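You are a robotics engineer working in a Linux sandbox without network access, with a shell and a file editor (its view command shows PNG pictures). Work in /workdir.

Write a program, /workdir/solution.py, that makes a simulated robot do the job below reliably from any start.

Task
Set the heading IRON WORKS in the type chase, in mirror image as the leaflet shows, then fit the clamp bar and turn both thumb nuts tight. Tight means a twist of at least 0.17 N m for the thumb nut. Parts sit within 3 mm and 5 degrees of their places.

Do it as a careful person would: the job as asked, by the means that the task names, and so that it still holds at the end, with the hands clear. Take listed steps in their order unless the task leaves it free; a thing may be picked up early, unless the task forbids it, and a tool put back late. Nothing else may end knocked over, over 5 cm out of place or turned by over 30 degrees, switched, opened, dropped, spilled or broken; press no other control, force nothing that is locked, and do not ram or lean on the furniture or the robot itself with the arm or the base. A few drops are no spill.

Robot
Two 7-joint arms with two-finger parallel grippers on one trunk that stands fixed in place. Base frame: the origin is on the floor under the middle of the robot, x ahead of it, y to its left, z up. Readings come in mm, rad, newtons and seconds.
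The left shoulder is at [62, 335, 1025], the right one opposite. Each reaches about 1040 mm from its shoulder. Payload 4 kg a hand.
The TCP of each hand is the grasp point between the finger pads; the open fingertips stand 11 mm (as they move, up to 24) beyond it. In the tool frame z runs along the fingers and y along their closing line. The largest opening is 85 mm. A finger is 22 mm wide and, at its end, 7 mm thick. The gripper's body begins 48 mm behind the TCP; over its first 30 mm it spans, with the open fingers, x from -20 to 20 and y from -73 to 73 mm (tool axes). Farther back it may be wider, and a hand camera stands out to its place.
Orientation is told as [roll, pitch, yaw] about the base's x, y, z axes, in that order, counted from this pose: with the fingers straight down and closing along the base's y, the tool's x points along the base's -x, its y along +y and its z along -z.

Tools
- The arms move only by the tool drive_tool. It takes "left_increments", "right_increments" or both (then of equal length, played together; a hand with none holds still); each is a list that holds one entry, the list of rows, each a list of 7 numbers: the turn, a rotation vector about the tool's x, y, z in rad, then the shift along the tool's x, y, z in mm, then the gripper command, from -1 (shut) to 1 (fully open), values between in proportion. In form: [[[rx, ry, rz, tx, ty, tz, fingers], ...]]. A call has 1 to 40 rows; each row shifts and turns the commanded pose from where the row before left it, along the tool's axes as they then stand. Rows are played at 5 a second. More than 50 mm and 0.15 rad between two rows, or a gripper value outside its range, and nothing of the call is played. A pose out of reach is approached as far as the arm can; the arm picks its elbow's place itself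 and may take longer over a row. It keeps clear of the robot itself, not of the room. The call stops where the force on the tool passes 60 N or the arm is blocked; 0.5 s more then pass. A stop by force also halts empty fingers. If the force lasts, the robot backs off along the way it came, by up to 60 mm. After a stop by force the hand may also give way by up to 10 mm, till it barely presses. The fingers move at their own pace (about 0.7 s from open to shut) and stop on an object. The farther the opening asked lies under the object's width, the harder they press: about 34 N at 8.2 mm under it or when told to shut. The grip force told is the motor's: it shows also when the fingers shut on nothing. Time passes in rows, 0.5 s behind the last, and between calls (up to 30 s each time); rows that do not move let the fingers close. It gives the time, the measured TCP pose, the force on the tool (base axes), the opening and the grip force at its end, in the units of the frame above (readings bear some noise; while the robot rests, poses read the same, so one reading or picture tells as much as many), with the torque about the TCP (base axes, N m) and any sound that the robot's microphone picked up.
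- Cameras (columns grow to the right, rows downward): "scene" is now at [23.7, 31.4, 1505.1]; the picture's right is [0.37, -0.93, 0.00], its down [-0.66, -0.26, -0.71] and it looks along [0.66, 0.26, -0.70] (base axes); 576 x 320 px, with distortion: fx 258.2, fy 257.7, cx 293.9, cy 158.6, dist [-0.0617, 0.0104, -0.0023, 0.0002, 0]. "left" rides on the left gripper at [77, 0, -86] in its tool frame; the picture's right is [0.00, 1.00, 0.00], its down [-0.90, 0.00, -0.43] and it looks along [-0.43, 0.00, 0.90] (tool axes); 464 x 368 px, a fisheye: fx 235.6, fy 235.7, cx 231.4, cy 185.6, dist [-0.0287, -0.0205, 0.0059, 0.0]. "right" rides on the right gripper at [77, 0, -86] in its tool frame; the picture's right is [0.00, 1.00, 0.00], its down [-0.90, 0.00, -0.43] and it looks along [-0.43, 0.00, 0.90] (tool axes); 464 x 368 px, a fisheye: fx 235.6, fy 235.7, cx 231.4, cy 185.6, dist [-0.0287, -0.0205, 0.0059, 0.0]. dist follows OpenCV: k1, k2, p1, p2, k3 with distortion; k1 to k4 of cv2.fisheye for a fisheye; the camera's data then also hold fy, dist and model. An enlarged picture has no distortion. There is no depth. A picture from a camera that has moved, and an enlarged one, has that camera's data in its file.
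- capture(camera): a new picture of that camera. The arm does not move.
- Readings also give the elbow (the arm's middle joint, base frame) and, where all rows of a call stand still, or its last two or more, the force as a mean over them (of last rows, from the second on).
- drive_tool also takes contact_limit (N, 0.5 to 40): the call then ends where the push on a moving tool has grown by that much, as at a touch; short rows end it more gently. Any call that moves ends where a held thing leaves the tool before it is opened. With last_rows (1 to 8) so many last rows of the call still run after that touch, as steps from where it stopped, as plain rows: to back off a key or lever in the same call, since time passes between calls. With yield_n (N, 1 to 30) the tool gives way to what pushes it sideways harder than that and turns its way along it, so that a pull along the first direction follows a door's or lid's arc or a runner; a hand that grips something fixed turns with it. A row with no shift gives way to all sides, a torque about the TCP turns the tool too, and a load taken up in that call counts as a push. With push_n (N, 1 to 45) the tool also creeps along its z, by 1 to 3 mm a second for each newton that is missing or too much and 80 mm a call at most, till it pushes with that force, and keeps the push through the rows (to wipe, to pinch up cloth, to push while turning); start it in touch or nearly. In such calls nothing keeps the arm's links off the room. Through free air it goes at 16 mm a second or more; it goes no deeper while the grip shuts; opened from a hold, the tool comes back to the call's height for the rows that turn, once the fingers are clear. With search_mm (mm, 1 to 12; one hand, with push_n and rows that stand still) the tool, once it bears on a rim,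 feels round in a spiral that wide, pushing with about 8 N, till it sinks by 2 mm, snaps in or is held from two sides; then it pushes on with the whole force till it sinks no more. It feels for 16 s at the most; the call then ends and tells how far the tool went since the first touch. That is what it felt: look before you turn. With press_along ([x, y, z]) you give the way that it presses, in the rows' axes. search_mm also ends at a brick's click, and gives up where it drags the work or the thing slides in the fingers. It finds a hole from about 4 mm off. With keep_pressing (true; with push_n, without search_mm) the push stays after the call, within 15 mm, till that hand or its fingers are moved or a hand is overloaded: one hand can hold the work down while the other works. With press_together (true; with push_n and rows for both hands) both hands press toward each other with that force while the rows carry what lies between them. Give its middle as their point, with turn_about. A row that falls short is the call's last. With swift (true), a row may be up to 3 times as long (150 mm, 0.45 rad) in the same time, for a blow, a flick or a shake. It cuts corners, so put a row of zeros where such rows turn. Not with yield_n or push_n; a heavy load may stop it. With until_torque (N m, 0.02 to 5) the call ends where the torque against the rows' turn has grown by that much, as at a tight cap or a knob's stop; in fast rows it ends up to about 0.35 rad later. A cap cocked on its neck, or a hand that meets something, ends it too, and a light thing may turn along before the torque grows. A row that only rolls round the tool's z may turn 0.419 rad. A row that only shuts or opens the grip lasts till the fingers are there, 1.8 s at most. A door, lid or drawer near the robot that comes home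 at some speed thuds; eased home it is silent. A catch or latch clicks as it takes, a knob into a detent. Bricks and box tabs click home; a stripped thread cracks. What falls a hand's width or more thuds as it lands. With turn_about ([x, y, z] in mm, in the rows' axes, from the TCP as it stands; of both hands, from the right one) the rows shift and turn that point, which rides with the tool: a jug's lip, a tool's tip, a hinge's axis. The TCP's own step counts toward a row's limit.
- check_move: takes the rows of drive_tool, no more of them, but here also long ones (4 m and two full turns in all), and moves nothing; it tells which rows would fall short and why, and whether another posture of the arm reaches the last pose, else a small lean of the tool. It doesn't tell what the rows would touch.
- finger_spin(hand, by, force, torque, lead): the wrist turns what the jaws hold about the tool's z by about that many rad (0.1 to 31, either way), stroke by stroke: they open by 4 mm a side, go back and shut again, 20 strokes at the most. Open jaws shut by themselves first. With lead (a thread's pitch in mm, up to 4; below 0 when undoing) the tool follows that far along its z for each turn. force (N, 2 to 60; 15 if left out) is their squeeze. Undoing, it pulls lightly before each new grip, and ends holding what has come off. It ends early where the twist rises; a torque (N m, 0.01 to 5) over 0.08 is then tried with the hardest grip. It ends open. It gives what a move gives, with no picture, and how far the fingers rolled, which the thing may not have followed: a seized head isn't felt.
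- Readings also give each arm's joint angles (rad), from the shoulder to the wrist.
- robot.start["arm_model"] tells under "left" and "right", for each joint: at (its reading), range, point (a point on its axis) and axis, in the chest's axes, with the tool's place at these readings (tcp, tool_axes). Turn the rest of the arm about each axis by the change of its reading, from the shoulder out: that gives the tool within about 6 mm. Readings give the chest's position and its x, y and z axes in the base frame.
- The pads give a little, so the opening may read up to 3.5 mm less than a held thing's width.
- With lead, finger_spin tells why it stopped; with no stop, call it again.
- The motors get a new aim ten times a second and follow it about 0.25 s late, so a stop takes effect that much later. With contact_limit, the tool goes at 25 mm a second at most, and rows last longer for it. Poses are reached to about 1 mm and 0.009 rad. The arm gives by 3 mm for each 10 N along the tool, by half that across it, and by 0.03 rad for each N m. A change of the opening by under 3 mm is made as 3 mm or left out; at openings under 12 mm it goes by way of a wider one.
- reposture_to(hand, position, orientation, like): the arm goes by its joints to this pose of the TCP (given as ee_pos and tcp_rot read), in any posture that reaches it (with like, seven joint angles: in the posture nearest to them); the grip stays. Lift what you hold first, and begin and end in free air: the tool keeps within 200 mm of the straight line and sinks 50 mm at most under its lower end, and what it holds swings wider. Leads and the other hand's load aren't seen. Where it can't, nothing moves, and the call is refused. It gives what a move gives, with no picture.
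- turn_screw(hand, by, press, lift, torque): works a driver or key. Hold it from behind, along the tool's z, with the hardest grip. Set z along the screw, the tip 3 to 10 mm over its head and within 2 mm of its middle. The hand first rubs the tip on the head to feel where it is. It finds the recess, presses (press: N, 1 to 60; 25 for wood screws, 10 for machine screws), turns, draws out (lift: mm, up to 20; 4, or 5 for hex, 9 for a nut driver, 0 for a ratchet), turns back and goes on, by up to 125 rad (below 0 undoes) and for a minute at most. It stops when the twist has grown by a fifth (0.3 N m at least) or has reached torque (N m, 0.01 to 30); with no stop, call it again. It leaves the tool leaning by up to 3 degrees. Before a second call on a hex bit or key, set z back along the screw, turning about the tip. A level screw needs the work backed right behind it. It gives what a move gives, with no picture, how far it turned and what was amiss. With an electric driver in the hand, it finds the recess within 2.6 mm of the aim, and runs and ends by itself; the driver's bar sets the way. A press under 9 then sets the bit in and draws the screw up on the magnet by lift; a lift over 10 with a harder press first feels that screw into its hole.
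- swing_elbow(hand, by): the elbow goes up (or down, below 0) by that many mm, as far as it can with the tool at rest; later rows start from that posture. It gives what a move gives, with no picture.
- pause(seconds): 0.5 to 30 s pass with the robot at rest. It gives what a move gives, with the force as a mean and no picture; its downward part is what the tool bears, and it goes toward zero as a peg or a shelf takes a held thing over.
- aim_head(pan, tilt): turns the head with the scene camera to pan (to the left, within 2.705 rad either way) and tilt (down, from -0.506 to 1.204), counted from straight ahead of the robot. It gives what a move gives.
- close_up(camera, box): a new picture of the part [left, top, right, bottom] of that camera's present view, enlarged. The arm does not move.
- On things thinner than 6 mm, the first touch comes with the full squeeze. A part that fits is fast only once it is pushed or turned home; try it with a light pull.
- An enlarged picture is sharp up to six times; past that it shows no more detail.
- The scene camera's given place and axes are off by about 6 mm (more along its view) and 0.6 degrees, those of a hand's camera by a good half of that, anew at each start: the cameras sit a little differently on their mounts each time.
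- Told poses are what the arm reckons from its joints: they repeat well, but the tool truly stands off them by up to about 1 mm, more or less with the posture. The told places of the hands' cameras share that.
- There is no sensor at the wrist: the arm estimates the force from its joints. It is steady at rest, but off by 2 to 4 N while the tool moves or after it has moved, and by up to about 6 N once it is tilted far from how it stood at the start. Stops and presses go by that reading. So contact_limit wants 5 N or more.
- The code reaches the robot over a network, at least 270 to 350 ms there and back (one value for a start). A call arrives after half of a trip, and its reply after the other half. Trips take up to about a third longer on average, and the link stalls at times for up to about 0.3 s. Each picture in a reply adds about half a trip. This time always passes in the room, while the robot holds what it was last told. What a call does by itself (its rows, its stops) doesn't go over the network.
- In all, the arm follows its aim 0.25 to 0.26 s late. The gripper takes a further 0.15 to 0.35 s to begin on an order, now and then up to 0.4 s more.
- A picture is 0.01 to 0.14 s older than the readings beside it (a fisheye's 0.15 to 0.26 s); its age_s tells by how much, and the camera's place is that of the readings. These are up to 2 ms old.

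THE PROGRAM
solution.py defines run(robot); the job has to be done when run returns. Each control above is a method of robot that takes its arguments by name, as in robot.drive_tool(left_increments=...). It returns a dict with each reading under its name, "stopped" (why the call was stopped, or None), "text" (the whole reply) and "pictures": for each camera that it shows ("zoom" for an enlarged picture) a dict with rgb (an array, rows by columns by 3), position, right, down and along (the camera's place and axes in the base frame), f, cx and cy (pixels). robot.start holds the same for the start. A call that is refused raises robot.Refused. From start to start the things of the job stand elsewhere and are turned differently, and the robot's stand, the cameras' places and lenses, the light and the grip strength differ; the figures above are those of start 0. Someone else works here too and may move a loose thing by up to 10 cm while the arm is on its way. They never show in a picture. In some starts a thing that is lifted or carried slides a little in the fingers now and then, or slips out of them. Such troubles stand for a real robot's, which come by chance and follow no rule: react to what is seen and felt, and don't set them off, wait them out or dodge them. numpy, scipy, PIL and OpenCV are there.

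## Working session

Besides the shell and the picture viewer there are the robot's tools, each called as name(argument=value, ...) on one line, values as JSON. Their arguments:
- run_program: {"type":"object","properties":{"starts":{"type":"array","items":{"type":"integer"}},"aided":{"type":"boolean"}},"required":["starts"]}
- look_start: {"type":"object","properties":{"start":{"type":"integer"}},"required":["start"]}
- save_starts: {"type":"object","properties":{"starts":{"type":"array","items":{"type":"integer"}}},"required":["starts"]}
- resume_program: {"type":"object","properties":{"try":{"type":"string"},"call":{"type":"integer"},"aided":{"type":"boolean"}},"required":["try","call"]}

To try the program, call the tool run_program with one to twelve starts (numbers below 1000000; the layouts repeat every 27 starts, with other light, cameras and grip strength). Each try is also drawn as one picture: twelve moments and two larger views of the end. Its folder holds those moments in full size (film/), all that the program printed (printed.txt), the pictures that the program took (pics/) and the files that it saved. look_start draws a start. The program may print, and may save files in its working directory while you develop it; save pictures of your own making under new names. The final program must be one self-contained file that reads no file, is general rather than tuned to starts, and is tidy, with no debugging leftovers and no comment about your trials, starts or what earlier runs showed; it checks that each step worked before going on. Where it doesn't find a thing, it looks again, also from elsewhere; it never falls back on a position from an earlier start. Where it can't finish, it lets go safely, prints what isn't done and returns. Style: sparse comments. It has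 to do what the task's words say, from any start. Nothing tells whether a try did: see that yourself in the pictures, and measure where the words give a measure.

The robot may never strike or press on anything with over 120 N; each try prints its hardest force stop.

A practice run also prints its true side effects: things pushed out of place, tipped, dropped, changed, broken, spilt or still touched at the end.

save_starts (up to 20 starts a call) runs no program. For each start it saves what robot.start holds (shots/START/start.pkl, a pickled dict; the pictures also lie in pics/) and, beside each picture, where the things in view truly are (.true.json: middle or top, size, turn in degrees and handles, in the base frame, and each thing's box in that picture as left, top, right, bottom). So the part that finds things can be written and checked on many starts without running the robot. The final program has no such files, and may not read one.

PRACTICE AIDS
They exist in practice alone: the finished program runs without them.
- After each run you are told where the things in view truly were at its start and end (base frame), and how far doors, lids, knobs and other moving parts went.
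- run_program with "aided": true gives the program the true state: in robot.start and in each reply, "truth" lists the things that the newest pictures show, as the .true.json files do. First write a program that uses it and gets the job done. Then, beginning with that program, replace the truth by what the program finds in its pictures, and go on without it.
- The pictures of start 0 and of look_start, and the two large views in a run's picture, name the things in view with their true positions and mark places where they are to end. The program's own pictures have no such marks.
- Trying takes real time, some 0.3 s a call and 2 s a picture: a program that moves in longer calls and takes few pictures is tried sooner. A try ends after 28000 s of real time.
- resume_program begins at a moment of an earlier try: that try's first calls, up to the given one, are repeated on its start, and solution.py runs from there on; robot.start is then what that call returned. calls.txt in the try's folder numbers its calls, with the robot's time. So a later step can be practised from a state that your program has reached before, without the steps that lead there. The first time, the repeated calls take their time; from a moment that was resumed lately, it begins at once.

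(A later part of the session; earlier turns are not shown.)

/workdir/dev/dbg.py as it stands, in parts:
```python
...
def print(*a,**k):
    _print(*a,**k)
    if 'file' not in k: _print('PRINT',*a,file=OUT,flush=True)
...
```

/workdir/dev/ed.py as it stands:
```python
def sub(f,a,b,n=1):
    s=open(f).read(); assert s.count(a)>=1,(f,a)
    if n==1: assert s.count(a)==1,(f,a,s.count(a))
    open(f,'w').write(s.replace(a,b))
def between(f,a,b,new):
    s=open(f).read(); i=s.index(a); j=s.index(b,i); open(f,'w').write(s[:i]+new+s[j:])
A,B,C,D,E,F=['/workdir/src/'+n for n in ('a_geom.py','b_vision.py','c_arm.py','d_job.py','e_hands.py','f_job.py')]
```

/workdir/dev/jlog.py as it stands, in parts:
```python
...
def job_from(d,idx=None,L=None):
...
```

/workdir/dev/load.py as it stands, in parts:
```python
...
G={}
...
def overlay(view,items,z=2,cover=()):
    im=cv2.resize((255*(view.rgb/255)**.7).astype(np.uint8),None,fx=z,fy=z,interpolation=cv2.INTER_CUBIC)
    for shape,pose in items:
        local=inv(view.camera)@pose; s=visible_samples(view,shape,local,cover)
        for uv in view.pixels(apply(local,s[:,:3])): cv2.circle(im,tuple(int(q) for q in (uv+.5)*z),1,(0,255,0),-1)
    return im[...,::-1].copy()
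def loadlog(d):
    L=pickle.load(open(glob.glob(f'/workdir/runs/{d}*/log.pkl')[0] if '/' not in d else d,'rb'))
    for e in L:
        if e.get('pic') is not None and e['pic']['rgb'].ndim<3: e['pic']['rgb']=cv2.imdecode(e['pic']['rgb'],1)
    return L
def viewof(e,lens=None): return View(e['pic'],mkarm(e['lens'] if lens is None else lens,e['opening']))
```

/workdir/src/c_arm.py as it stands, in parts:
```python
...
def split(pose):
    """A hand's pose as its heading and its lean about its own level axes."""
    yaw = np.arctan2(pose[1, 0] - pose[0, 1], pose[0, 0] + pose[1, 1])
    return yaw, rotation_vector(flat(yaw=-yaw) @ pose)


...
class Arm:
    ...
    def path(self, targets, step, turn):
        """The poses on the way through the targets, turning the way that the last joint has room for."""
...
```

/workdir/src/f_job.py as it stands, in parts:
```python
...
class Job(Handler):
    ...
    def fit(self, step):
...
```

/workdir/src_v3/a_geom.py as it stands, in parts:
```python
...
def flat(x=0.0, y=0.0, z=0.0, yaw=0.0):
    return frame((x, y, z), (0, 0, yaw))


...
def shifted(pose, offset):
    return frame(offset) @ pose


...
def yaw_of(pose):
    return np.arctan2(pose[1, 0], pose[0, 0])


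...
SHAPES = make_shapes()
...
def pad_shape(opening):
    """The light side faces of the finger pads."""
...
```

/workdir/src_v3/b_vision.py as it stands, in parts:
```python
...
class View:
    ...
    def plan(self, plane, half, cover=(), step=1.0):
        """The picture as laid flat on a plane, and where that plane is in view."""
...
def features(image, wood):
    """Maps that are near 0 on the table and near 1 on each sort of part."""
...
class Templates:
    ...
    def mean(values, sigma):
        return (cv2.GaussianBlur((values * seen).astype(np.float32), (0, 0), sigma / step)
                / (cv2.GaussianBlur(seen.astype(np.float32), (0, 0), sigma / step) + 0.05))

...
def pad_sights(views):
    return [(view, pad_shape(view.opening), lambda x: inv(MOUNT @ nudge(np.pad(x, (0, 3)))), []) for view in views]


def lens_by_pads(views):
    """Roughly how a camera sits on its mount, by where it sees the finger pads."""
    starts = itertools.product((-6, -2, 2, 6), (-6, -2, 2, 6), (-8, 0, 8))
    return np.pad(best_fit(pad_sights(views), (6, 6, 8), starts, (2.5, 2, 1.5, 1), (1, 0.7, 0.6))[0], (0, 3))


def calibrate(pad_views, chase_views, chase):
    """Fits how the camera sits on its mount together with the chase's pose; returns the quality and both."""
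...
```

View /tmp/a0.png

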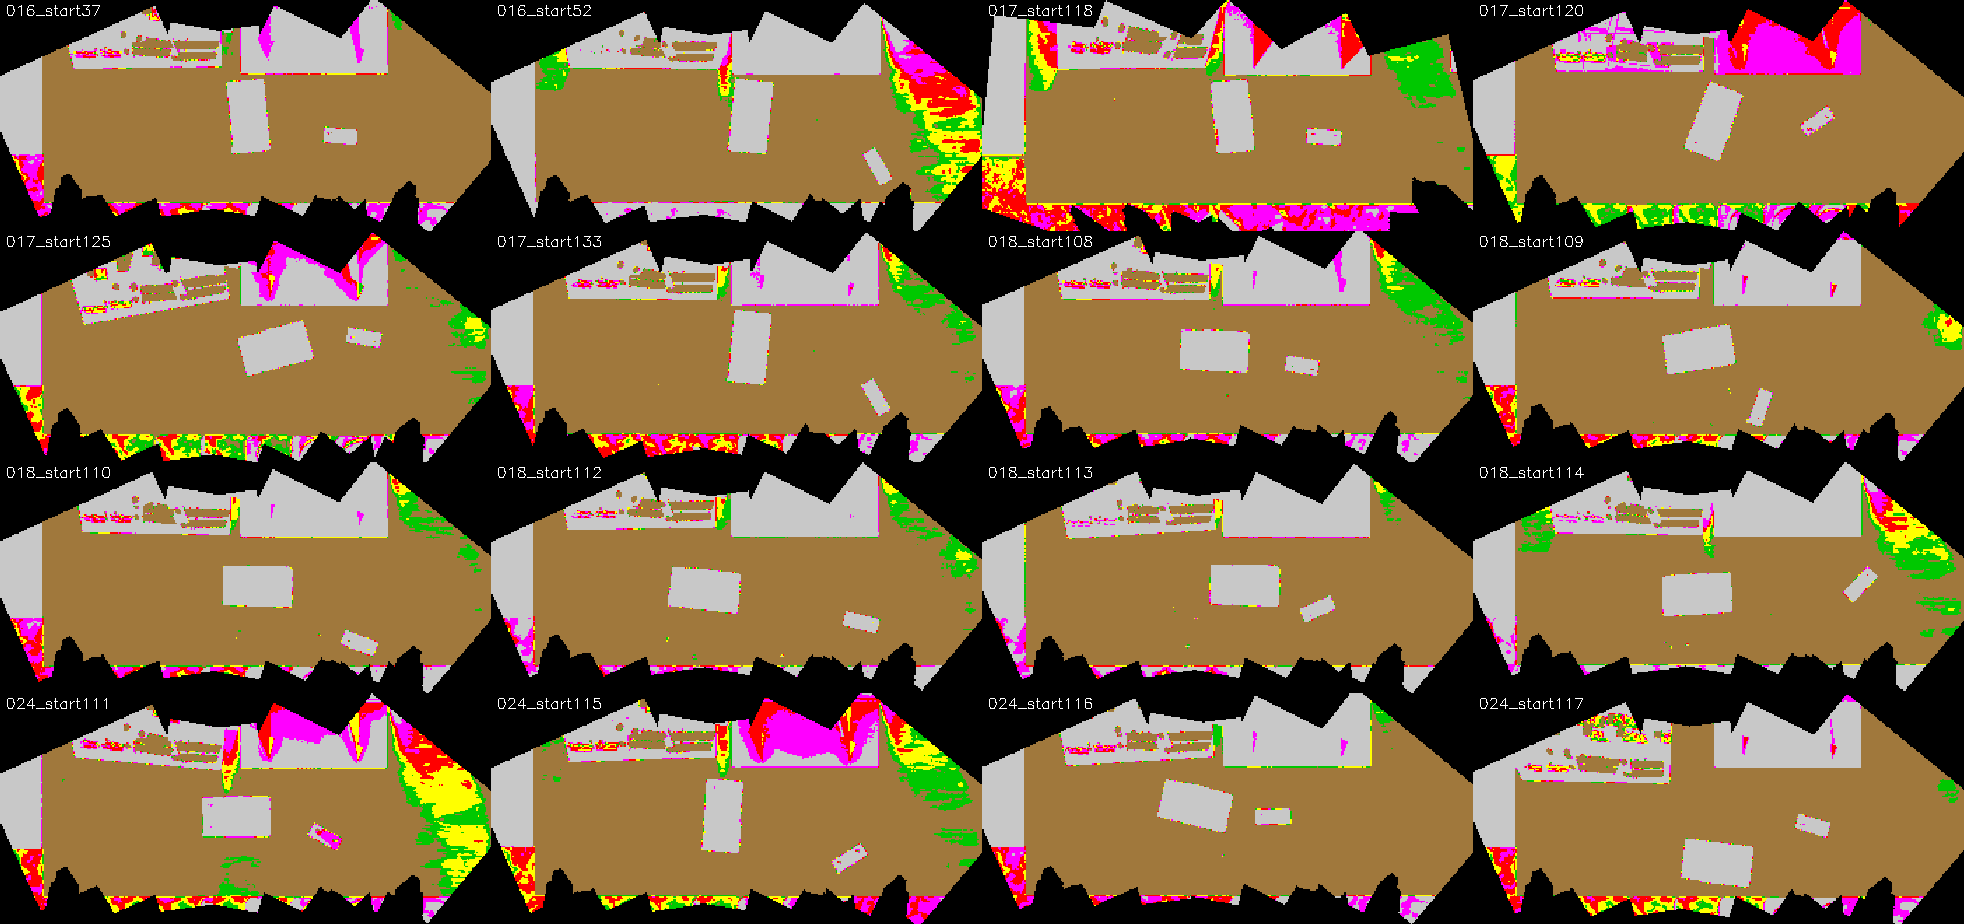

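View /tmp/a16.png

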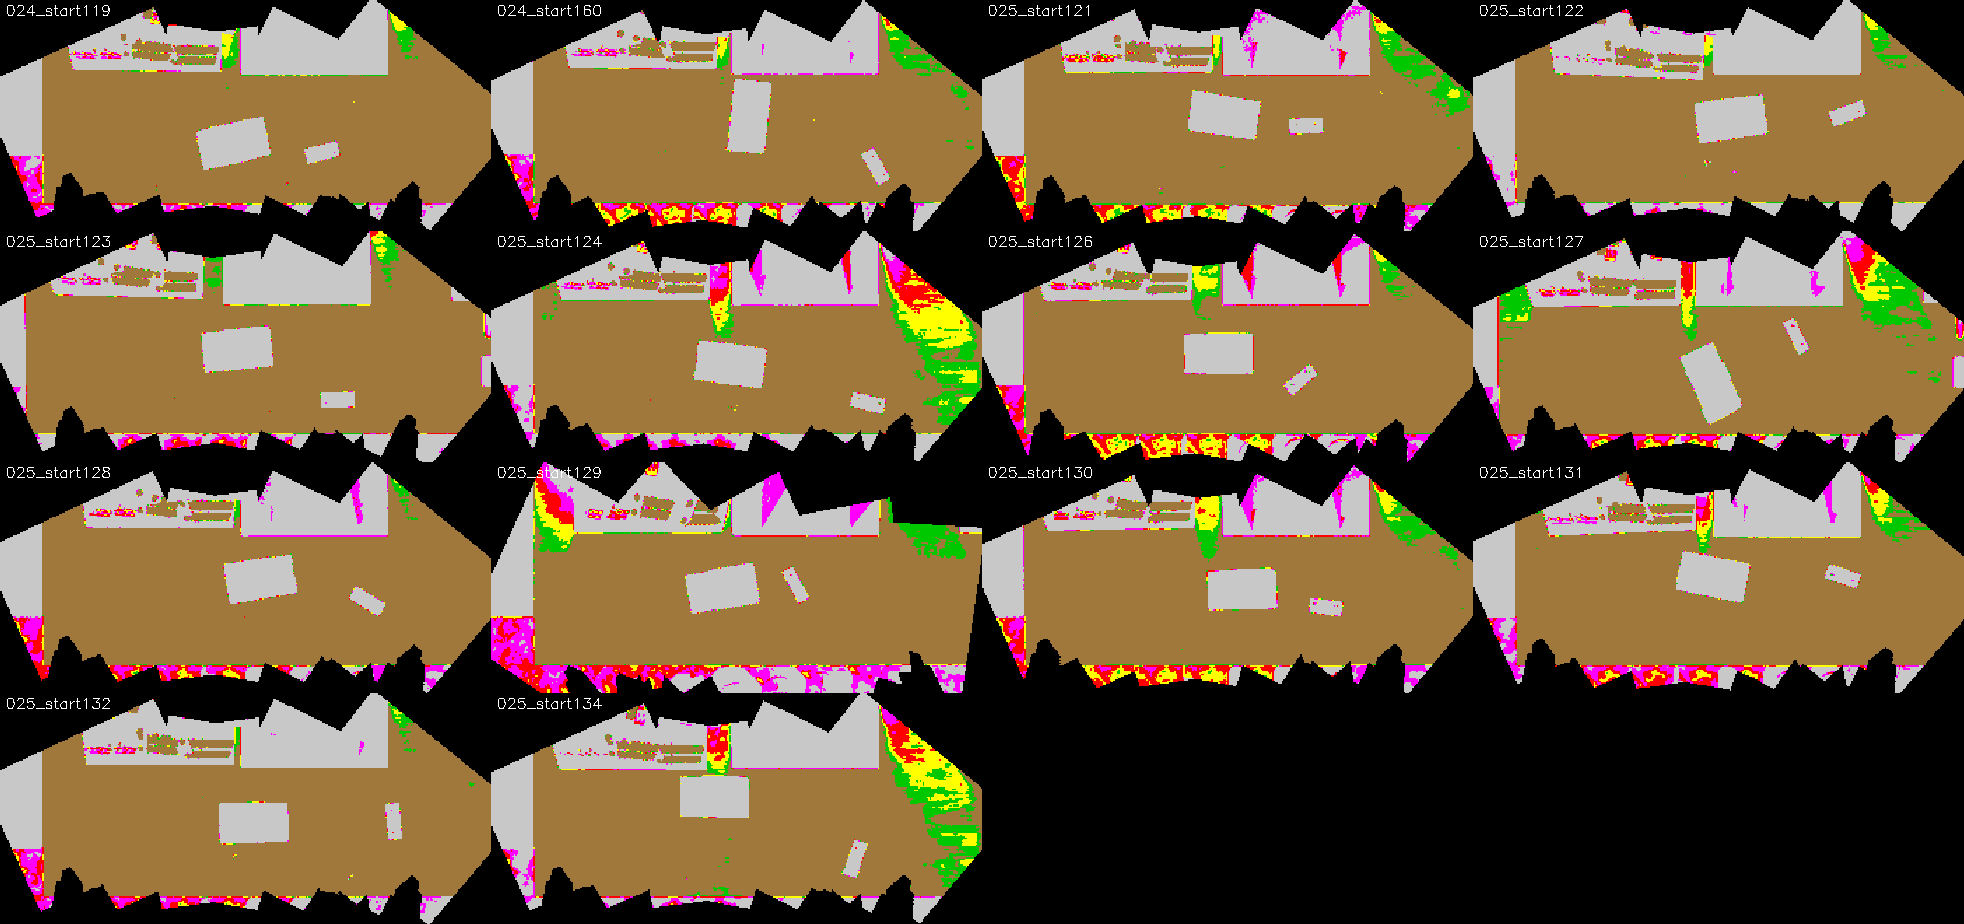

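```bash
cd /workdir; cat > /tmp/t.py <<'EOF'
import sys; sys.path.insert(0,'dev')
from jlog import *
ims=[]
for f in sorted(glob.glob('/tmp/sv/*.pkl'))[int(sys.argv[1]):][:16]:
    d=f[8:-4]; j,L=job_from(d,L=loadlog(f))
    a=b=False
    for v in j.views:
        im,seen=v.plan(j.table.middle,700,step=4); m=features(im,v.wood)
        w=seen&m['wood']&(m['cold']<.3)
        grey=np.log(im.mean(2)+20)
        even=seen&(m['cold']<.6)&(cv2.morphologyEx(m['cold'],cv2.MORPH_GRADIENT,np.ones((3,3)))<.15)&(cv2.morphologyEx(grey,cv2.MORPH_GRADIENT,np.ones((3,3)))<.15)&(im[...,0]>.9*v.wood[0])
        g=ndimage.binary_propagation(ndimage.binary_erosion(w&even,iterations=2),mask=even)
        a=a|w; b=b|(ndimage.binary_dilation(g)&seen)
    c=np.zeros((351,351,3),np.uint8); c[b]=(0,255,0); c[a]=(60,120,160)
    c=np.ascontiguousarray(np.rot90(c[::-1],1))[80:245]; c=cv2.resize(c,None,fx=1.4,fy=1.4,interpolation=0); cv2.putText(c,d,(5,15),0,.5,(255,255,255),1); ims.append(c)
while len(ims)%4: ims.append(ims[0]*0)
cv2.imwrite(f'/tmp/a{sys.argv[1]}.png',np.vstack([np.hstack(ims[i:i+4]) for i in range(0,len(ims),4)]))
EOF
python /tmp/t.py 0 & python /tmp/t.py 16; wait; python -c "
import cv2,numpy as np
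cv2.imwrite('/tmp/a.png',np.vstack([cv2.imread('/tmp/a0.png'),cv2.imread('/tmp/a16.png')]))"
```

```text
(no output)
```

View /tmp/a.png

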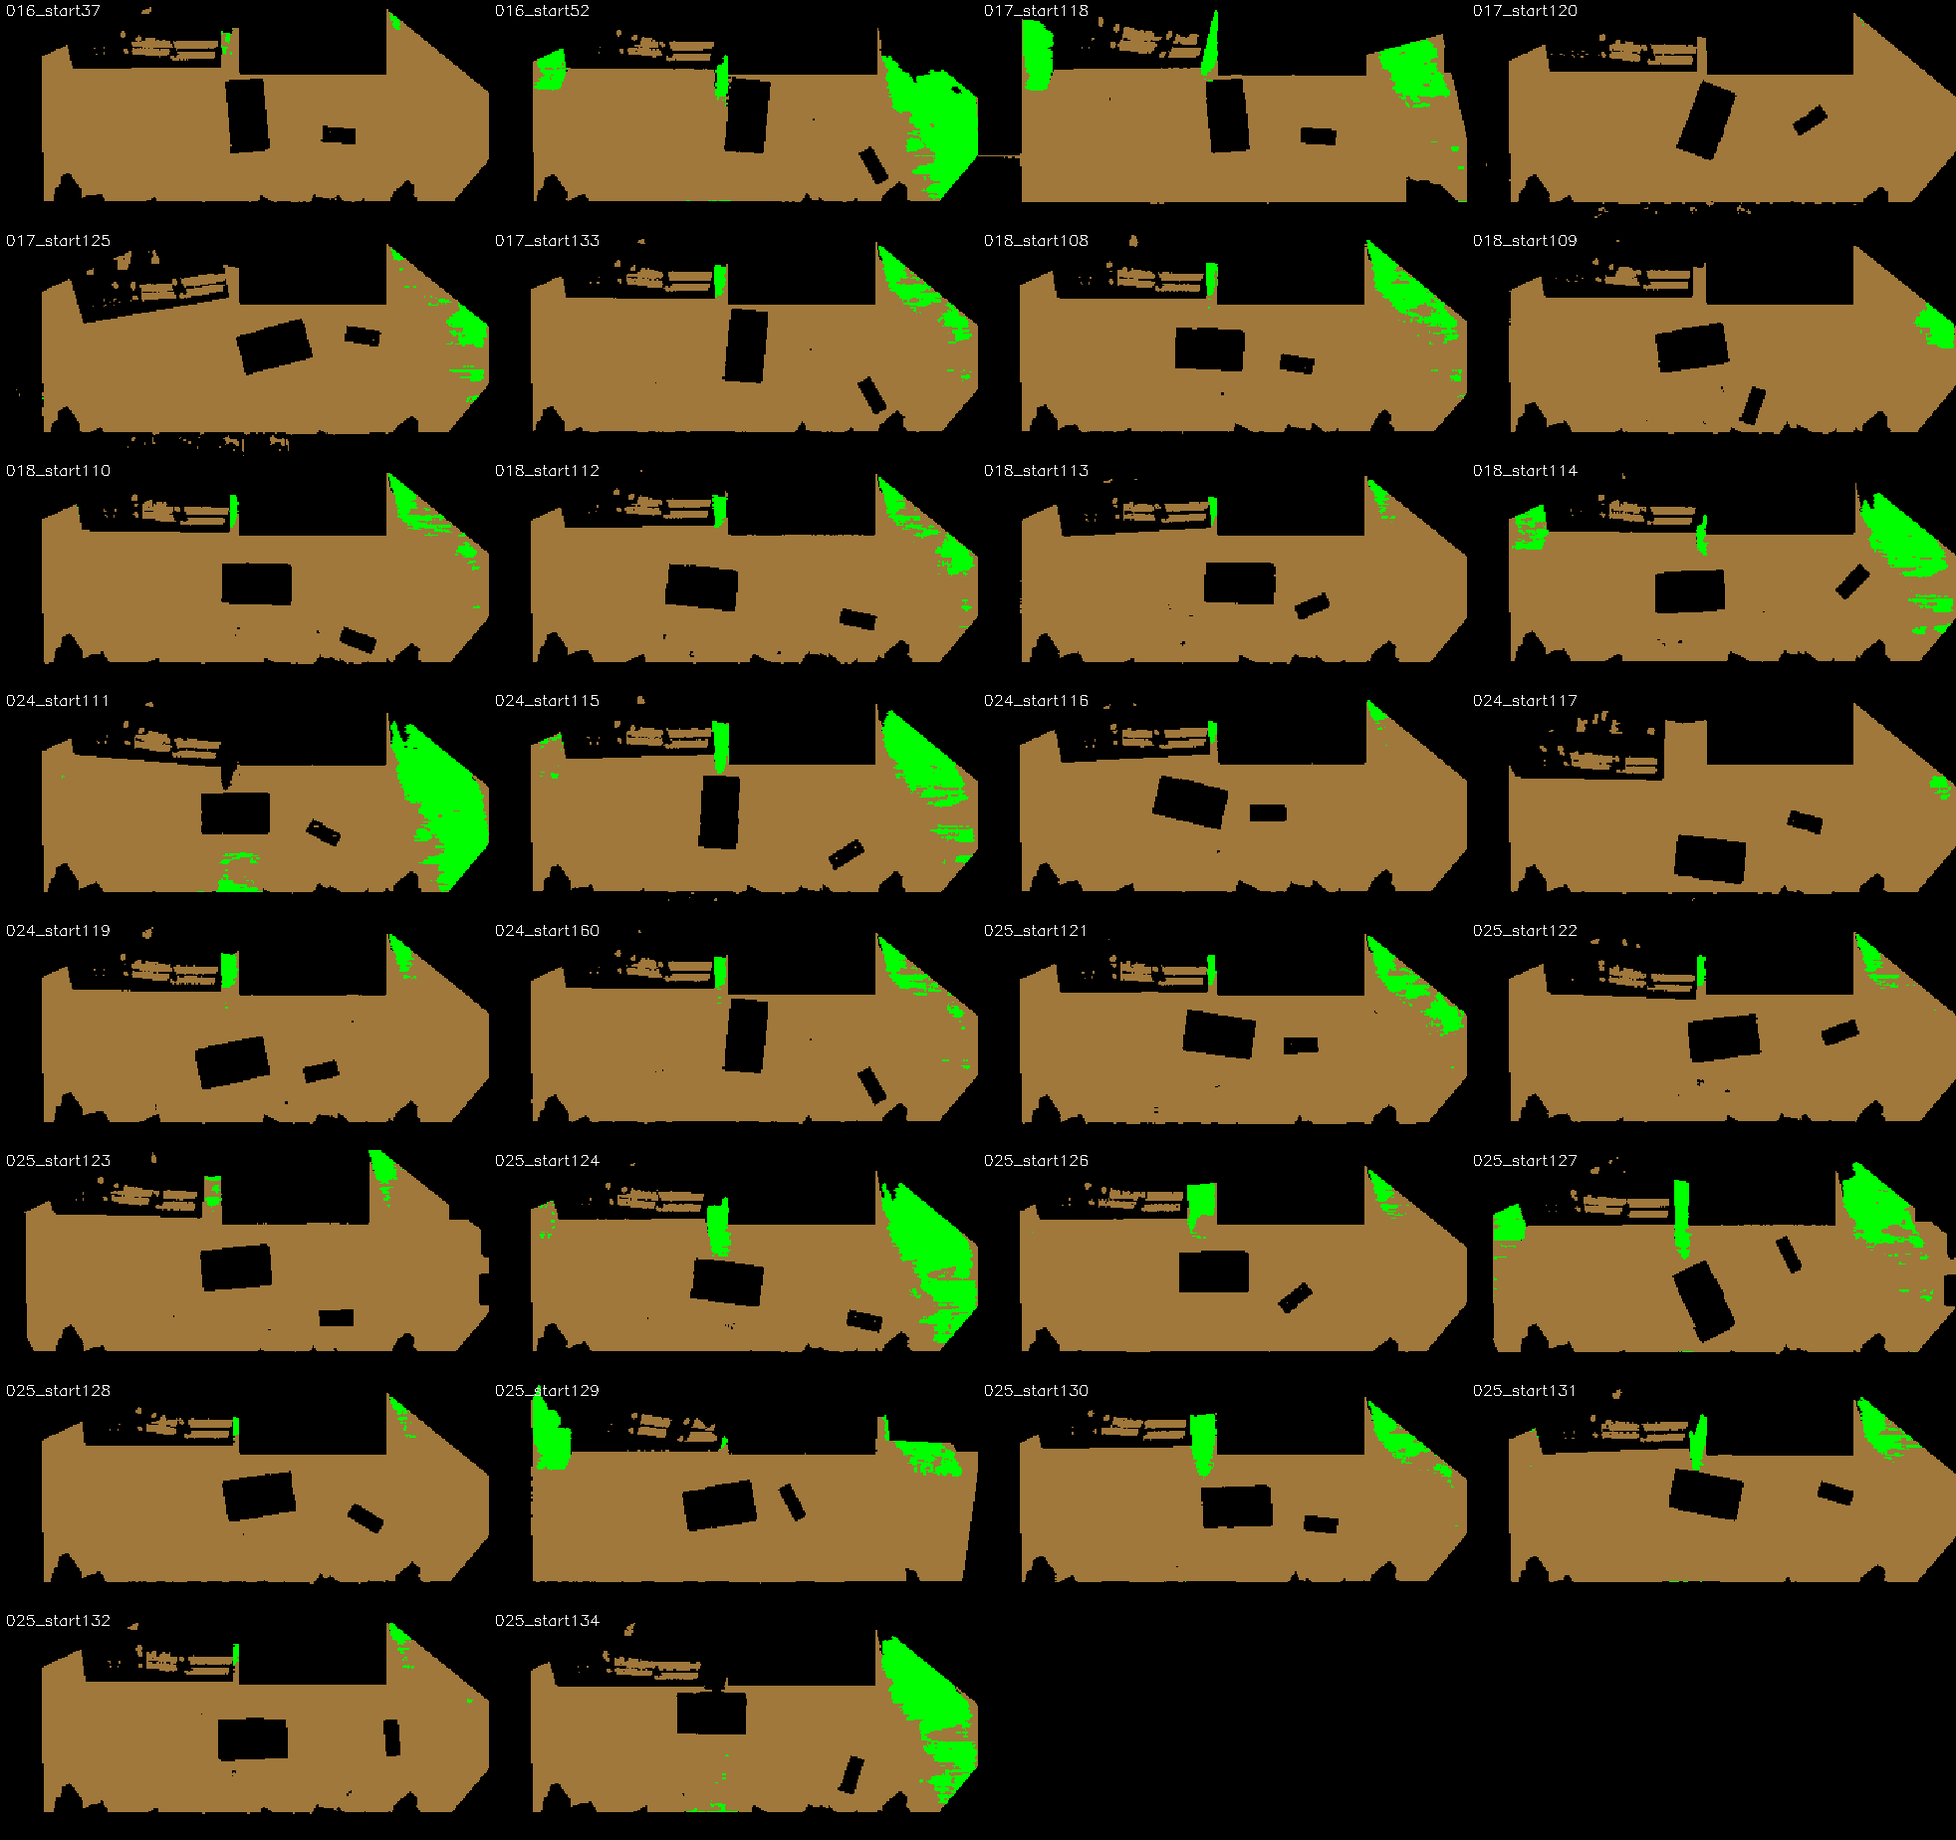

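```bash
cd /workdir; cat > /tmp/t.py <<'EOF'
import sys; sys.path.insert(0,'dev')
from jlog import *
L=loadlog('/tmp/sv/025_start129.pkl')
print([(i,e['tag'][:14]) for i,e in enumerate(L)][:14],len(L))
true=flat(707,264,740,np.radians(-81))
ims=[]
for i,e in enumerate(L):
    if e['tag'].startswith('learn_camera') and L[i-1]['tag'].startswith('sweep'):
        g=L[i:i+5]; vs=[viewof(q) for q in g]; pads=[v for v,q in zip(vs,g) if 'pads' in q['tag']]; ch=[v for v,q in zip(vs,g) if 'pads' not in q['tag']]
        n=L[i+5]; print(i,'result',n['lens'],n['chase'][:3,3],np.degrees(yaw_of(n['chase'])))
        q,lens,c=calibrate(pads,ch,true); print('   from truth',round(q,2),lens,c[:3,3],np.degrees(yaw_of(c)),'pads',lens_by_pads(pads))
        if not ims:
            for v in vs: v.arm.lens=lens
            ims=[overlay(v,[(SHAPES['chase'],c)] if v in ch else [(pad_shape(v.opening),v.hand)],2) for v in vs]
ims=[cv2.resize(i,None,fx=660/max(i.shape[:2]),fy=660/max(i.shape[:2]),interpolation=cv2.INTER_AREA) for i in ims]; ims=[np.pad(i,((0,660-i.shape[0]),(0,660-i.shape[1]),(0,0))) for i in ims]; ims.append(ims[0]*0)
cv2.imwrite('/tmp/a.png',np.vstack([np.hstack(ims[:3]),np.hstack(ims[3:])]))
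EOF
python /tmp/t.py
```

```text
[(0, 'sweep<survey'), (1, 'sweep<survey'), (2, 'sweep<survey'), (3, 'sweep<survey'), (4, 'sweep<survey'), (5, 'learn_camera<s'), (6, 'look_at_pads<l'), (7, 'learn_camera<s'), (8, 'look_at_pads<l'), (9, 'learn_camera<s'), (10, 'sweep<survey'), (11, 'sweep<survey'), (12, 'sweep<survey'), (13, 'sweep<survey')] 81
5 result [-1.96 -0.47  6.23  1.16  0.08 -0.01] [706.59 266.25 732.09] -80.34358736382354
   from truth 0.51 [-2.19 -0.37  6.4   1.27  0.23 -0.18] [706.74 265.99 731.83] -80.23811476226966 pads [-1.94 -1.74  7.55  0.    0.    0.  ]
15 result [-6.43 -5.15  0.46 -0.09  0.75 -0.93] [709.17 268.66 736.79] -79.62890992733983
   from truth 0.4 [-6.44 -5.14  0.54 -0.07  0.75 -0.92] [709.19 268.65 736.69] -79.6381684664896 pads [-5.38 -5.25  1.8   0.    0.    0.  ]
25 result [-2.34 -1.11  6.99  0.55  0.35 -0.31] [706.1  266.59 731.84] -80.08569549543623
   from truth 0.52 [-2.48 -1.07  7.09  0.61  0.41 -0.45] [706.13 266.48 731.67] -79.98506829635791 pads [-1.97 -1.68  7.71  0.    0.    0.  ]
35 result [ 6.06 -5.99  1.94 -1.28 -0.55  0.29] [706.26 259.86 736.78] -80.56043368743182
   from truth 0.49 [ 6.59 -6.09  1.57 -1.34 -0.88  0.88] [706.31 260.35 737.1 ] -80.94195149647071 pads [ 5.36 -4.93  1.59  0.    0.    0.  ]
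45 result [-1.78 -0.47  6.68  1.21 -0.04 -0.13] [707.68 259.69 731.01] -80.29021648178302
   from truth 0.5 [-1.81 -0.5   6.74  1.17 -0.01 -0.09] [706.57 266.38 731.45] -80.31392558293173 pads [-1.87 -1.73  7.74  0.    0.    0.  ]
55 result [ 5.76 -1.73 -5.96 -0.48 -0.34  0.05] [705.41 266.85 744.24] -80.44539234573186
   from truth 0.5 [ 5.75 -1.74 -5.95 -0.48 -0.33  0.05] [705.39 266.86 744.24] -80.44104395221956 pads [ 5.37 -1.32 -5.99  0.    0.    0.  ]
65 result [ 6.24 -2.25 -6.26 -1.18 -0.7   0.2 ] [706.42 260.22 745.77] -80.56494128996246
   from truth 0.49 [ 5.83 -2.31 -6.28 -1.25 -0.39  0.05] [706.32 259.64 745.81] -80.4363926238172 pads [ 5.4  -1.14 -6.49  0.    0.    0.  ]
75 result [-0.45 -3.12 -2.5  -0.05  0.38  0.07] [708.72 263.57 740.3 ] -80.28564552644701
   from truth 0.78 [-0.43 -3.09 -2.45 -0.04  0.37  0.09] [708.72 263.58 740.25] -80.3010959305232 pads [ 1.23 -2.09  1.09  0.    0.    0.  ]
```

View /tmp/a.png

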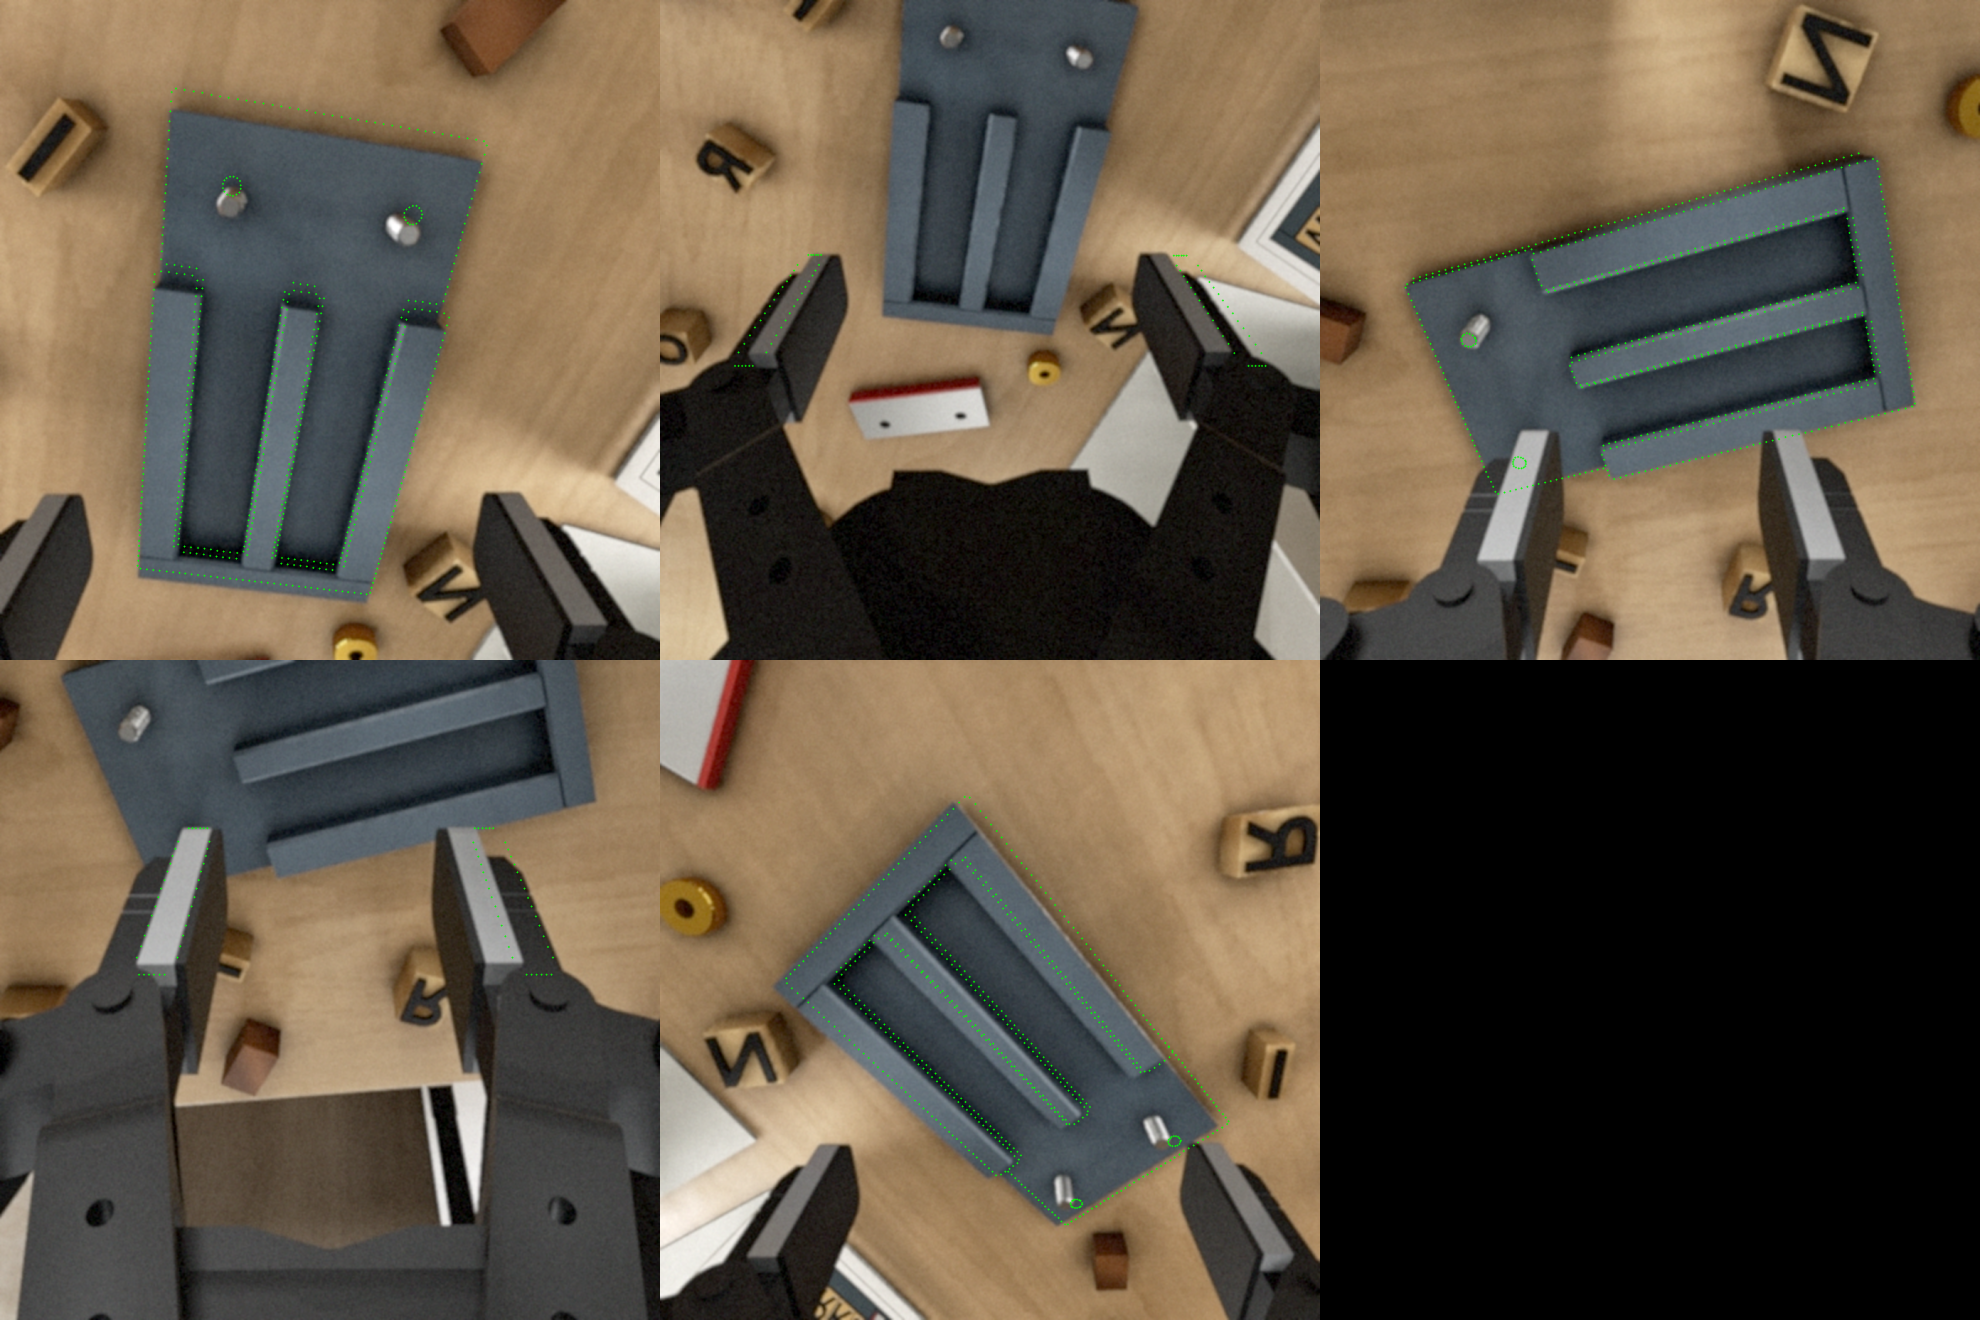

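```bash
cd /workdir; cat > /tmp/p.py <<'EOF'
import sys; sys.path.insert(0,'dev')
from ed import *
sub(B,"    starts = itertools.product((-6, -2, 2, 6), (-6, -2, 2, 6), (-8, 0, 8))\n","    starts = itertools.product(range(-8, 9, 2), range(-8, 9, 2), range(-12, 13, 4))\n")
sub(B,"starts, (2.5, 2, 1.5, 1), (1, 0.7, 0.6))[0], (0, 3))","starts, (2, 1.5, 1), (1, 0.7, 0.6))[0], (0, 3))")
EOF
python /tmp/p.py; cat > dev/tcal3.py <<'EOF'
import sys; sys.path.insert(0,'dev')
from jlog import *
for f in sorted(glob.glob('/tmp/sv/*.pkl'))[int(sys.argv[1])::2]:
    L=loadlog(f); fin=L[-1]
    for i,e in enumerate(L):
        if e['tag'].startswith('learn_camera') and L[i-1]['tag'].startswith('sweep'):
            g=L[i:i+5]; vs=[viewof(q) for q in g]; pads=[v for v,q in zip(vs,g) if 'pads' in q['tag']]; ch=[v for v,q in zip(vs,g) if 'pads' not in q['tag']]
            t=time.time(); r=lens_by_pads(pads); t=time.time()-t; _,pq=fit(pad_sights(pads),(6,6,8),(.6,),r[:3])
            old=G['lens_by_pads']; G['lens_by_pads']=lambda v:r
            q,lens,c=calibrate(pads,ch,shifted(fin['chase'],(3,-3,4))); G['lens_by_pads']=old
            print(f[8:-4],i,round(q,2),lens,round(c[2,3],1),'pads',r[:3],round(pq,2),round(t,1),'| was',fin['lens'][:3],round(fin['level'],1),flush=True)
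EOF
export OMP_NUM_THREADS=1 OPENBLAS_NUM_THREADS=1; python dev/tcal3.py 0 > /tmp/o0 & python dev/tcal3.py 1 > /tmp/o1; wait; sort /tmp/o0 /tmp/o1
```

```text
016_start37 5 0.87 [ 0.76 -1.84 -5.22 -0.19  0.37  0.18] 740.3 pads [ 1.14 -1.64 -5.05] 0.9 4.8 | was [ 0.76 -1.83 -5.23] 740.2
016_start52 5 0.78 [ 2.53  1.39  5.68 -0.74 -0.35  0.18] 739.8 pads [2.04 2.   5.13] 0.93 5.7 | was [1.82 1.62 4.98] 740.5
017_start118 15 0.87 [ 1.09 -1.92  2.32 -0.12 -0.41  0.2 ] 739.1 pads [ 0.56 -1.82  2.13] 0.94 3.2 | was [ 1.09 -1.92  2.32] 739.1
017_start118 5 0.84 [ 0.84 -2.12  2.18 -0.23 -0.25 -0.06] 739.2 pads [ 0.56 -1.89  1.96] 0.94 3.6 | was [ 1.09 -1.92  2.32] 739.1
017_start120 5 0.89 [-3.04 -0.05  9.75  0.32 -0.02  0.02] 740.3 pads [-3.07 -0.33  9.84] 0.95 3.2 | was [-3.04 -0.05  9.75] 740.3
017_start125 5 0.9 [-1.33 -1.49  7.11 -0.32  0.32 -0.  ] 740.5 pads [-0.95 -1.22  7.02] 0.95 4.0 | was [-1.33 -1.49  7.11] 740.5
017_start133 5 0.87 [ 4.61 -0.17  4.29  0.06  0.35  0.32] 739.7 pads [ 4.85 -0.33  4.17] 0.92 4.6 | was [ 4.6  -0.16  4.3 ] 739.7
018_start108 5 0.9 [ 3.29 -2.69 -7.22  0.03  0.69  0.93] 740.0 pads [ 3.69 -2.95 -6.51] 0.76 3.3 | was [ 3.29 -2.69 -7.22] 740.0
018_start109 5 0.83 [-0.38  2.44  2.77 -0.3  -0.   -0.65] 739.9 pads [-0.21  2.91  2.62] 0.77 4.1 | was [-0.38  2.44  2.77] 739.9
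018_start110 5 0.89 [-1.93  0.07 -2.16 -0.05 -0.16  0.06] 739.9 pads [-2.11  0.11 -2.23] 0.95 4.5 | was [-1.93  0.07 -2.16] 739.9
018_start112 5 0.9 [-0.27  3.43  0.49 -0.16  0.39  0.2 ] 739.9 pads [0.1  3.56 0.4 ] 0.89 3.4 | was [-0.27  3.43  0.49] 739.9
018_start113 5 0.9 [-0.03  0.36 -2.09 -0.73  0.56 -0.15] 740.2 pads [ 0.65  1.15 -2.19] 0.93 3.1 | was [-0.03  0.36 -2.09] 740.2
018_start114 5 0.89 [ 0.58  3.63  0.18  0.37  0.38 -0.23] 739.9 pads [1.08 3.23 0.16] 0.92 5.3 | was [0.58 3.63 0.18] 739.9
024_start111 5 0.92 [ 0.1   1.71  3.3  -0.22  0.04 -0.05] 740.5 pads [0.19 1.93 3.16] 0.92 3.3 | was [0.1  1.71 3.3 ] 740.5
024_start115 5 0.88 [ 1.12 -3.55 -7.09 -0.31 -0.1   0.17] 739.6 pads [ 0.92 -3.17 -6.85] 0.94 4.7 | was [ 1.13 -3.55 -7.09] 739.6
024_start116 5 0.84 [ 1.33 -0.32 -7.13  0.62 -0.27 -0.03] 738.3 pads [ 1.03 -0.96 -6.92] 0.88 3.1 | was [ 1.34 -0.32 -7.13] 738.3
024_start117 5 0.88 [-0.01 -0.74  2.06 -0.09  0.39  0.07] 739.9 pads [ 0.34 -0.65  2.14] 0.95 3.2 | was [-0.01 -0.74  2.06] 739.9
024_start119 5 0.89 [-2.06 -0.27 -5.34 -0.16  0.3   0.17] 739.8 pads [-1.74 -0.08 -5.23] 0.92 4.0 | was [-2.06 -0.28 -5.34] 739.8
024_start160 5 0.84 [ 0.21 -0.28  5.78 -0.23  0.11 -0.49] 740.1 pads [ 0.53 -0.18  5.56] 0.83 3.3 | was [ 0.19 -0.3   5.83] 740.0
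025_start121 5 0.92 [-2.55 -0.99  1.87  0.3   0.55 -0.17] 740.1 pads [-1.89 -1.32  1.94] 0.95 3.2 | was [-2.55 -0.99  1.87] 740.1
025_start122 5 0.91 [ 0.9  -1.23 -4.42 -0.91  0.22  0.14] 740.4 pads [ 1.09 -0.27 -4.68] 0.95 4.3 | was [ 0.9  -1.23 -4.42] 740.4
025_start123 5 0.81 [ 0.79 -4.62 -7.34  0.85  0.66 -0.71] 737.8 pads [ 1.91 -5.49 -7.03] 0.77 4.7 | was [ 0.79 -4.62 -7.33] 737.8
025_start124 5 0.91 [ 0.88  2.2   4.21  0.15 -0.05 -0.  ] 740.2 pads [0.78 2.04 4.24] 0.91 3.5 | was [0.88 2.2  4.21] 740.2
025_start126 5 0.93 [-2.19 -1.64 10.   -0.22  0.62 -0.22] 740.9 pads [-1.47 -1.44  9.9 ] 0.95 4.4 | was [-2.19 -1.64 10.  ] 740.9
025_start127 5 0.82 [-1.39 -0.81 -1.29  0.26 -0.03 -0.08] 740.0 pads [-1.42 -1.06 -1.14] 0.85 3.8 | was [-1.39 -0.81 -1.29] 740.1
025_start128 5 0.84 [-0.76  1.43  3.3   0.    0.2  -0.25] 739.7 pads [-0.42  1.42  3.07] 0.93 6.9 | was [-0.76  1.43  3.3 ] 739.7
025_start129 15 0.83 [-0.41 -2.97 -2.1   0.04  0.44  0.37] 739.9 pads [ 0.01 -3.11 -2.8 ] 0.82 4.5 | was [-0.45 -3.12 -2.5 ] 740.3
025_start129 25 0.86 [-0.16 -3.01 -2.4   0.03  0.22  0.28] 740.1 pads [ 0.01 -3.06 -2.4 ] 0.87 5.0 | was [-0.45 -3.12 -2.5 ] 740.3
025_start129 35 0.81 [-0.28 -2.78 -2.18  0.19  0.31  0.33] 739.8 pads [ 0.03 -3.07 -2.61] 0.85 5.0 | was [-0.45 -3.12 -2.5 ] 740.3
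025_start129 45 0.83 [-0.27 -2.67 -1.96  0.24  0.26  0.21] 739.4 pads [ 0.04 -3.02 -2.19] 0.85 3.1 | was [-0.45 -3.12 -2.5 ] 740.3
025_start129 5 0.84 [-0.24 -3.04 -2.43  0.    0.32  0.24] 740.1 pads [-0.   -3.06 -2.48] 0.88 4.7 | was [-0.45 -3.12 -2.5 ] 740.3
025_start129 55 0.85 [ 0.04 -3.22 -2.49 -0.16  0.17  0.35] 740.3 pads [ 0.02 -3.03 -2.27] 0.9 3.9 | was [-0.45 -3.12 -2.5 ] 740.3
025_start129 65 0.84 [-0.   -3.35 -2.65 -0.21  0.24  0.45] 740.6 pads [ 0.04 -3.01 -2.63] 0.83 6.7 | was [-0.45 -3.12 -2.5 ] 740.3
025_start129 75 0.8 [-0.41 -2.99 -2.55  0.08  0.35  0.11] 740.0 pads [ 0.   -3.07 -2.43] 0.86 6.8 | was [-0.45 -3.12 -2.5 ] 740.3
025_start130 5 0.9 [ 2.4   1.34  6.17 -0.53 -0.2  -0.1 ] 740.0 pads [2.26 1.86 5.97] 0.94 5.6 | was [2.4  1.34 6.17] 740.0
025_start131 5 0.95 [-1.47 -1.31  3.85  0.3   0.71  0.47] 740.7 pads [-0.97 -1.7   4.14] 0.9 6.6 | was [-1.47 -1.31  3.85] 740.7
025_start132 5 0.92 [-0.92 -1.12 -3.66  0.39  0.5  -0.07] 740.0 pads [-0.32 -1.52 -3.56] 0.95 5.6 | was [-0.92 -1.12 -3.66] 740.0
025_start134 5 0.91 [-1.44  0.67 -2.4  -0.18  0.02 -0.15] 740.1 pads [-1.37  0.88 -2.42] 0.91 6.9 | was [-1.44  0.68 -2.4 ] 740.1
```

```bash
cd /workdir; sed -i 's/range(-12, 13, 4))/range(-16, 17, 4))/' src/b_vision.py; cat > /tmp/t.py <<'EOF'
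import sys; sys.path.insert(0,'dev')
from jlog import *
for f in sorted(glob.glob('/workdir/runs/0*/log.pkl'))[int(sys.argv[1])::2]:
    if int(f.split('/')[-2][:3])<16: continue
    L=pickle.load(open(f,'rb'))
    R=[e for e in L if e['side']=='right']
    if not R: continue
    e=R[0]; e['pic']['rgb']=cv2.imdecode(e['pic']['rgb'],1); v=viewof(e); r=lens_by_pads([v]); _,pq=fit(pad_sights([v]),(6,6,8),(.6,),r[:3])
    _,oq=fit(pad_sights([v]),(6,6,8),(.6,),R[-1]['lens'][:3])
    print(f.split('/')[-2],e['tag'][:20],r[:3],round(pq,2),'was',R[-1]['lens'][:3],round(oq,2))
EOF
export OMP_NUM_THREADS=1 OPENBLAS_NUM_THREADS=1; python /tmp/t.py 0 > /tmp/o0 & python /tmp/t.py 1 > /tmp/o1; wait; sort /tmp/o0 /tmp/o1
```

```text
016_start37 look_at_pads<use<go< [ 0.77 -0.56 -6.57] 0.85 was [ 0.77 -0.56 -6.58] 0.85
016_start52 look_at_pads<use<go< [-3.6  -2.91 -6.03] 0.74 was [-3.58 -2.92 -6.04] 0.73
017_start118 look_at_pads<use<go< [1.96 4.09 3.91] 0.81 was [1.95 4.09 3.91] 0.81
017_start120 look_at_pads<use<go< [-0.7   1.01  1.5 ] 0.67 was [-0.76  0.98  1.45] 0.58
017_start125 look_at_pads<use<go< [ 1.03  3.14 -4.08] 0.89 was [ 1.85  2.69 -5.71] 0.68
017_start133 look_at_pads<use<go< [-1.23  0.65  3.61] 0.9 was [-1.23  0.66  3.61] 0.9
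018_start108 look_at_pads<use<go< [-2.56  1.72  1.81] 0.68 was [-2.47  1.67  1.61] 0.66
018_start109 look_at_pads<use<go< [ 3.27 -1.02 -0.63] 0.91 was [ 3.28 -1.02 -0.62] 0.91
018_start110 look_at_pads<use<go< [ 2.29 -0.97 -4.16] 0.86 was [ 2.33 -1.02 -4.27] 0.84
018_start113 look_at_pads<use<go< [ 2.06 -2.04 12.5 ] 0.84 was [ 2.07 -2.03 12.47] 0.84
018_start114 look_at_pads<use<go< [ 1.35 -0.98  6.12] 0.91 was [ 1.34 -1.78  7.89] 0.7
024_start111 look_at_pads<use<go< [-1.97 -1.82  3.29] 0.79 was [-1.97 -1.83  3.29] 0.79
024_start116 look_at_pads<use<go< [4.11 1.76 0.8 ] 0.72 was [4.12 1.7  0.95] 0.75
024_start117 look_at_pads<use<go< [-0.38 -2.68  0.51] 0.91 was [-0.44 -2.64  0.61] 0.91
024_start119 look_at_pads<use<go< [-2.87  1.69 -2.17] 0.76 was [-2.92  1.66 -2.26] 0.76
024_start160 look_at_pads<use<go< [3.56 0.19 4.76] 0.91 was [ 3.51 -1.26  7.85] 0.7
025_start121 look_at_pads<use<go< [1.03 0.87 6.94] 0.91 was [1.03 0.87 6.93] 0.91
025_start122 look_at_pads<use<go< [0.48 3.87 4.86] 0.91 was [0.5  2.29 8.21] 0.7
025_start126 look_at_pads<use<go< [1.14 0.14 8.19] 0.78 was [ 1.13 -1.2  11.02] 0.65
025_start127 look_at_pads<use<go< [-1.99  2.42  2.91] 0.9 was [-1.99  2.42  2.91] 0.9
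025_start129 look_at_pads<use<go< [-3.45  1.4   7.53] 0.9 was [-6.33 -0.47  3.11] 0.61
025_start131 look_at_pads<use<go< [2.27 0.58 2.87] 0.84 was [2.26 0.58 2.86] 0.84
025_start132 look_at_pads<use<go< [ 3.45 -1.44 -1.29] 0.88 was [ 3.45 -1.44 -1.28] 0.85
```

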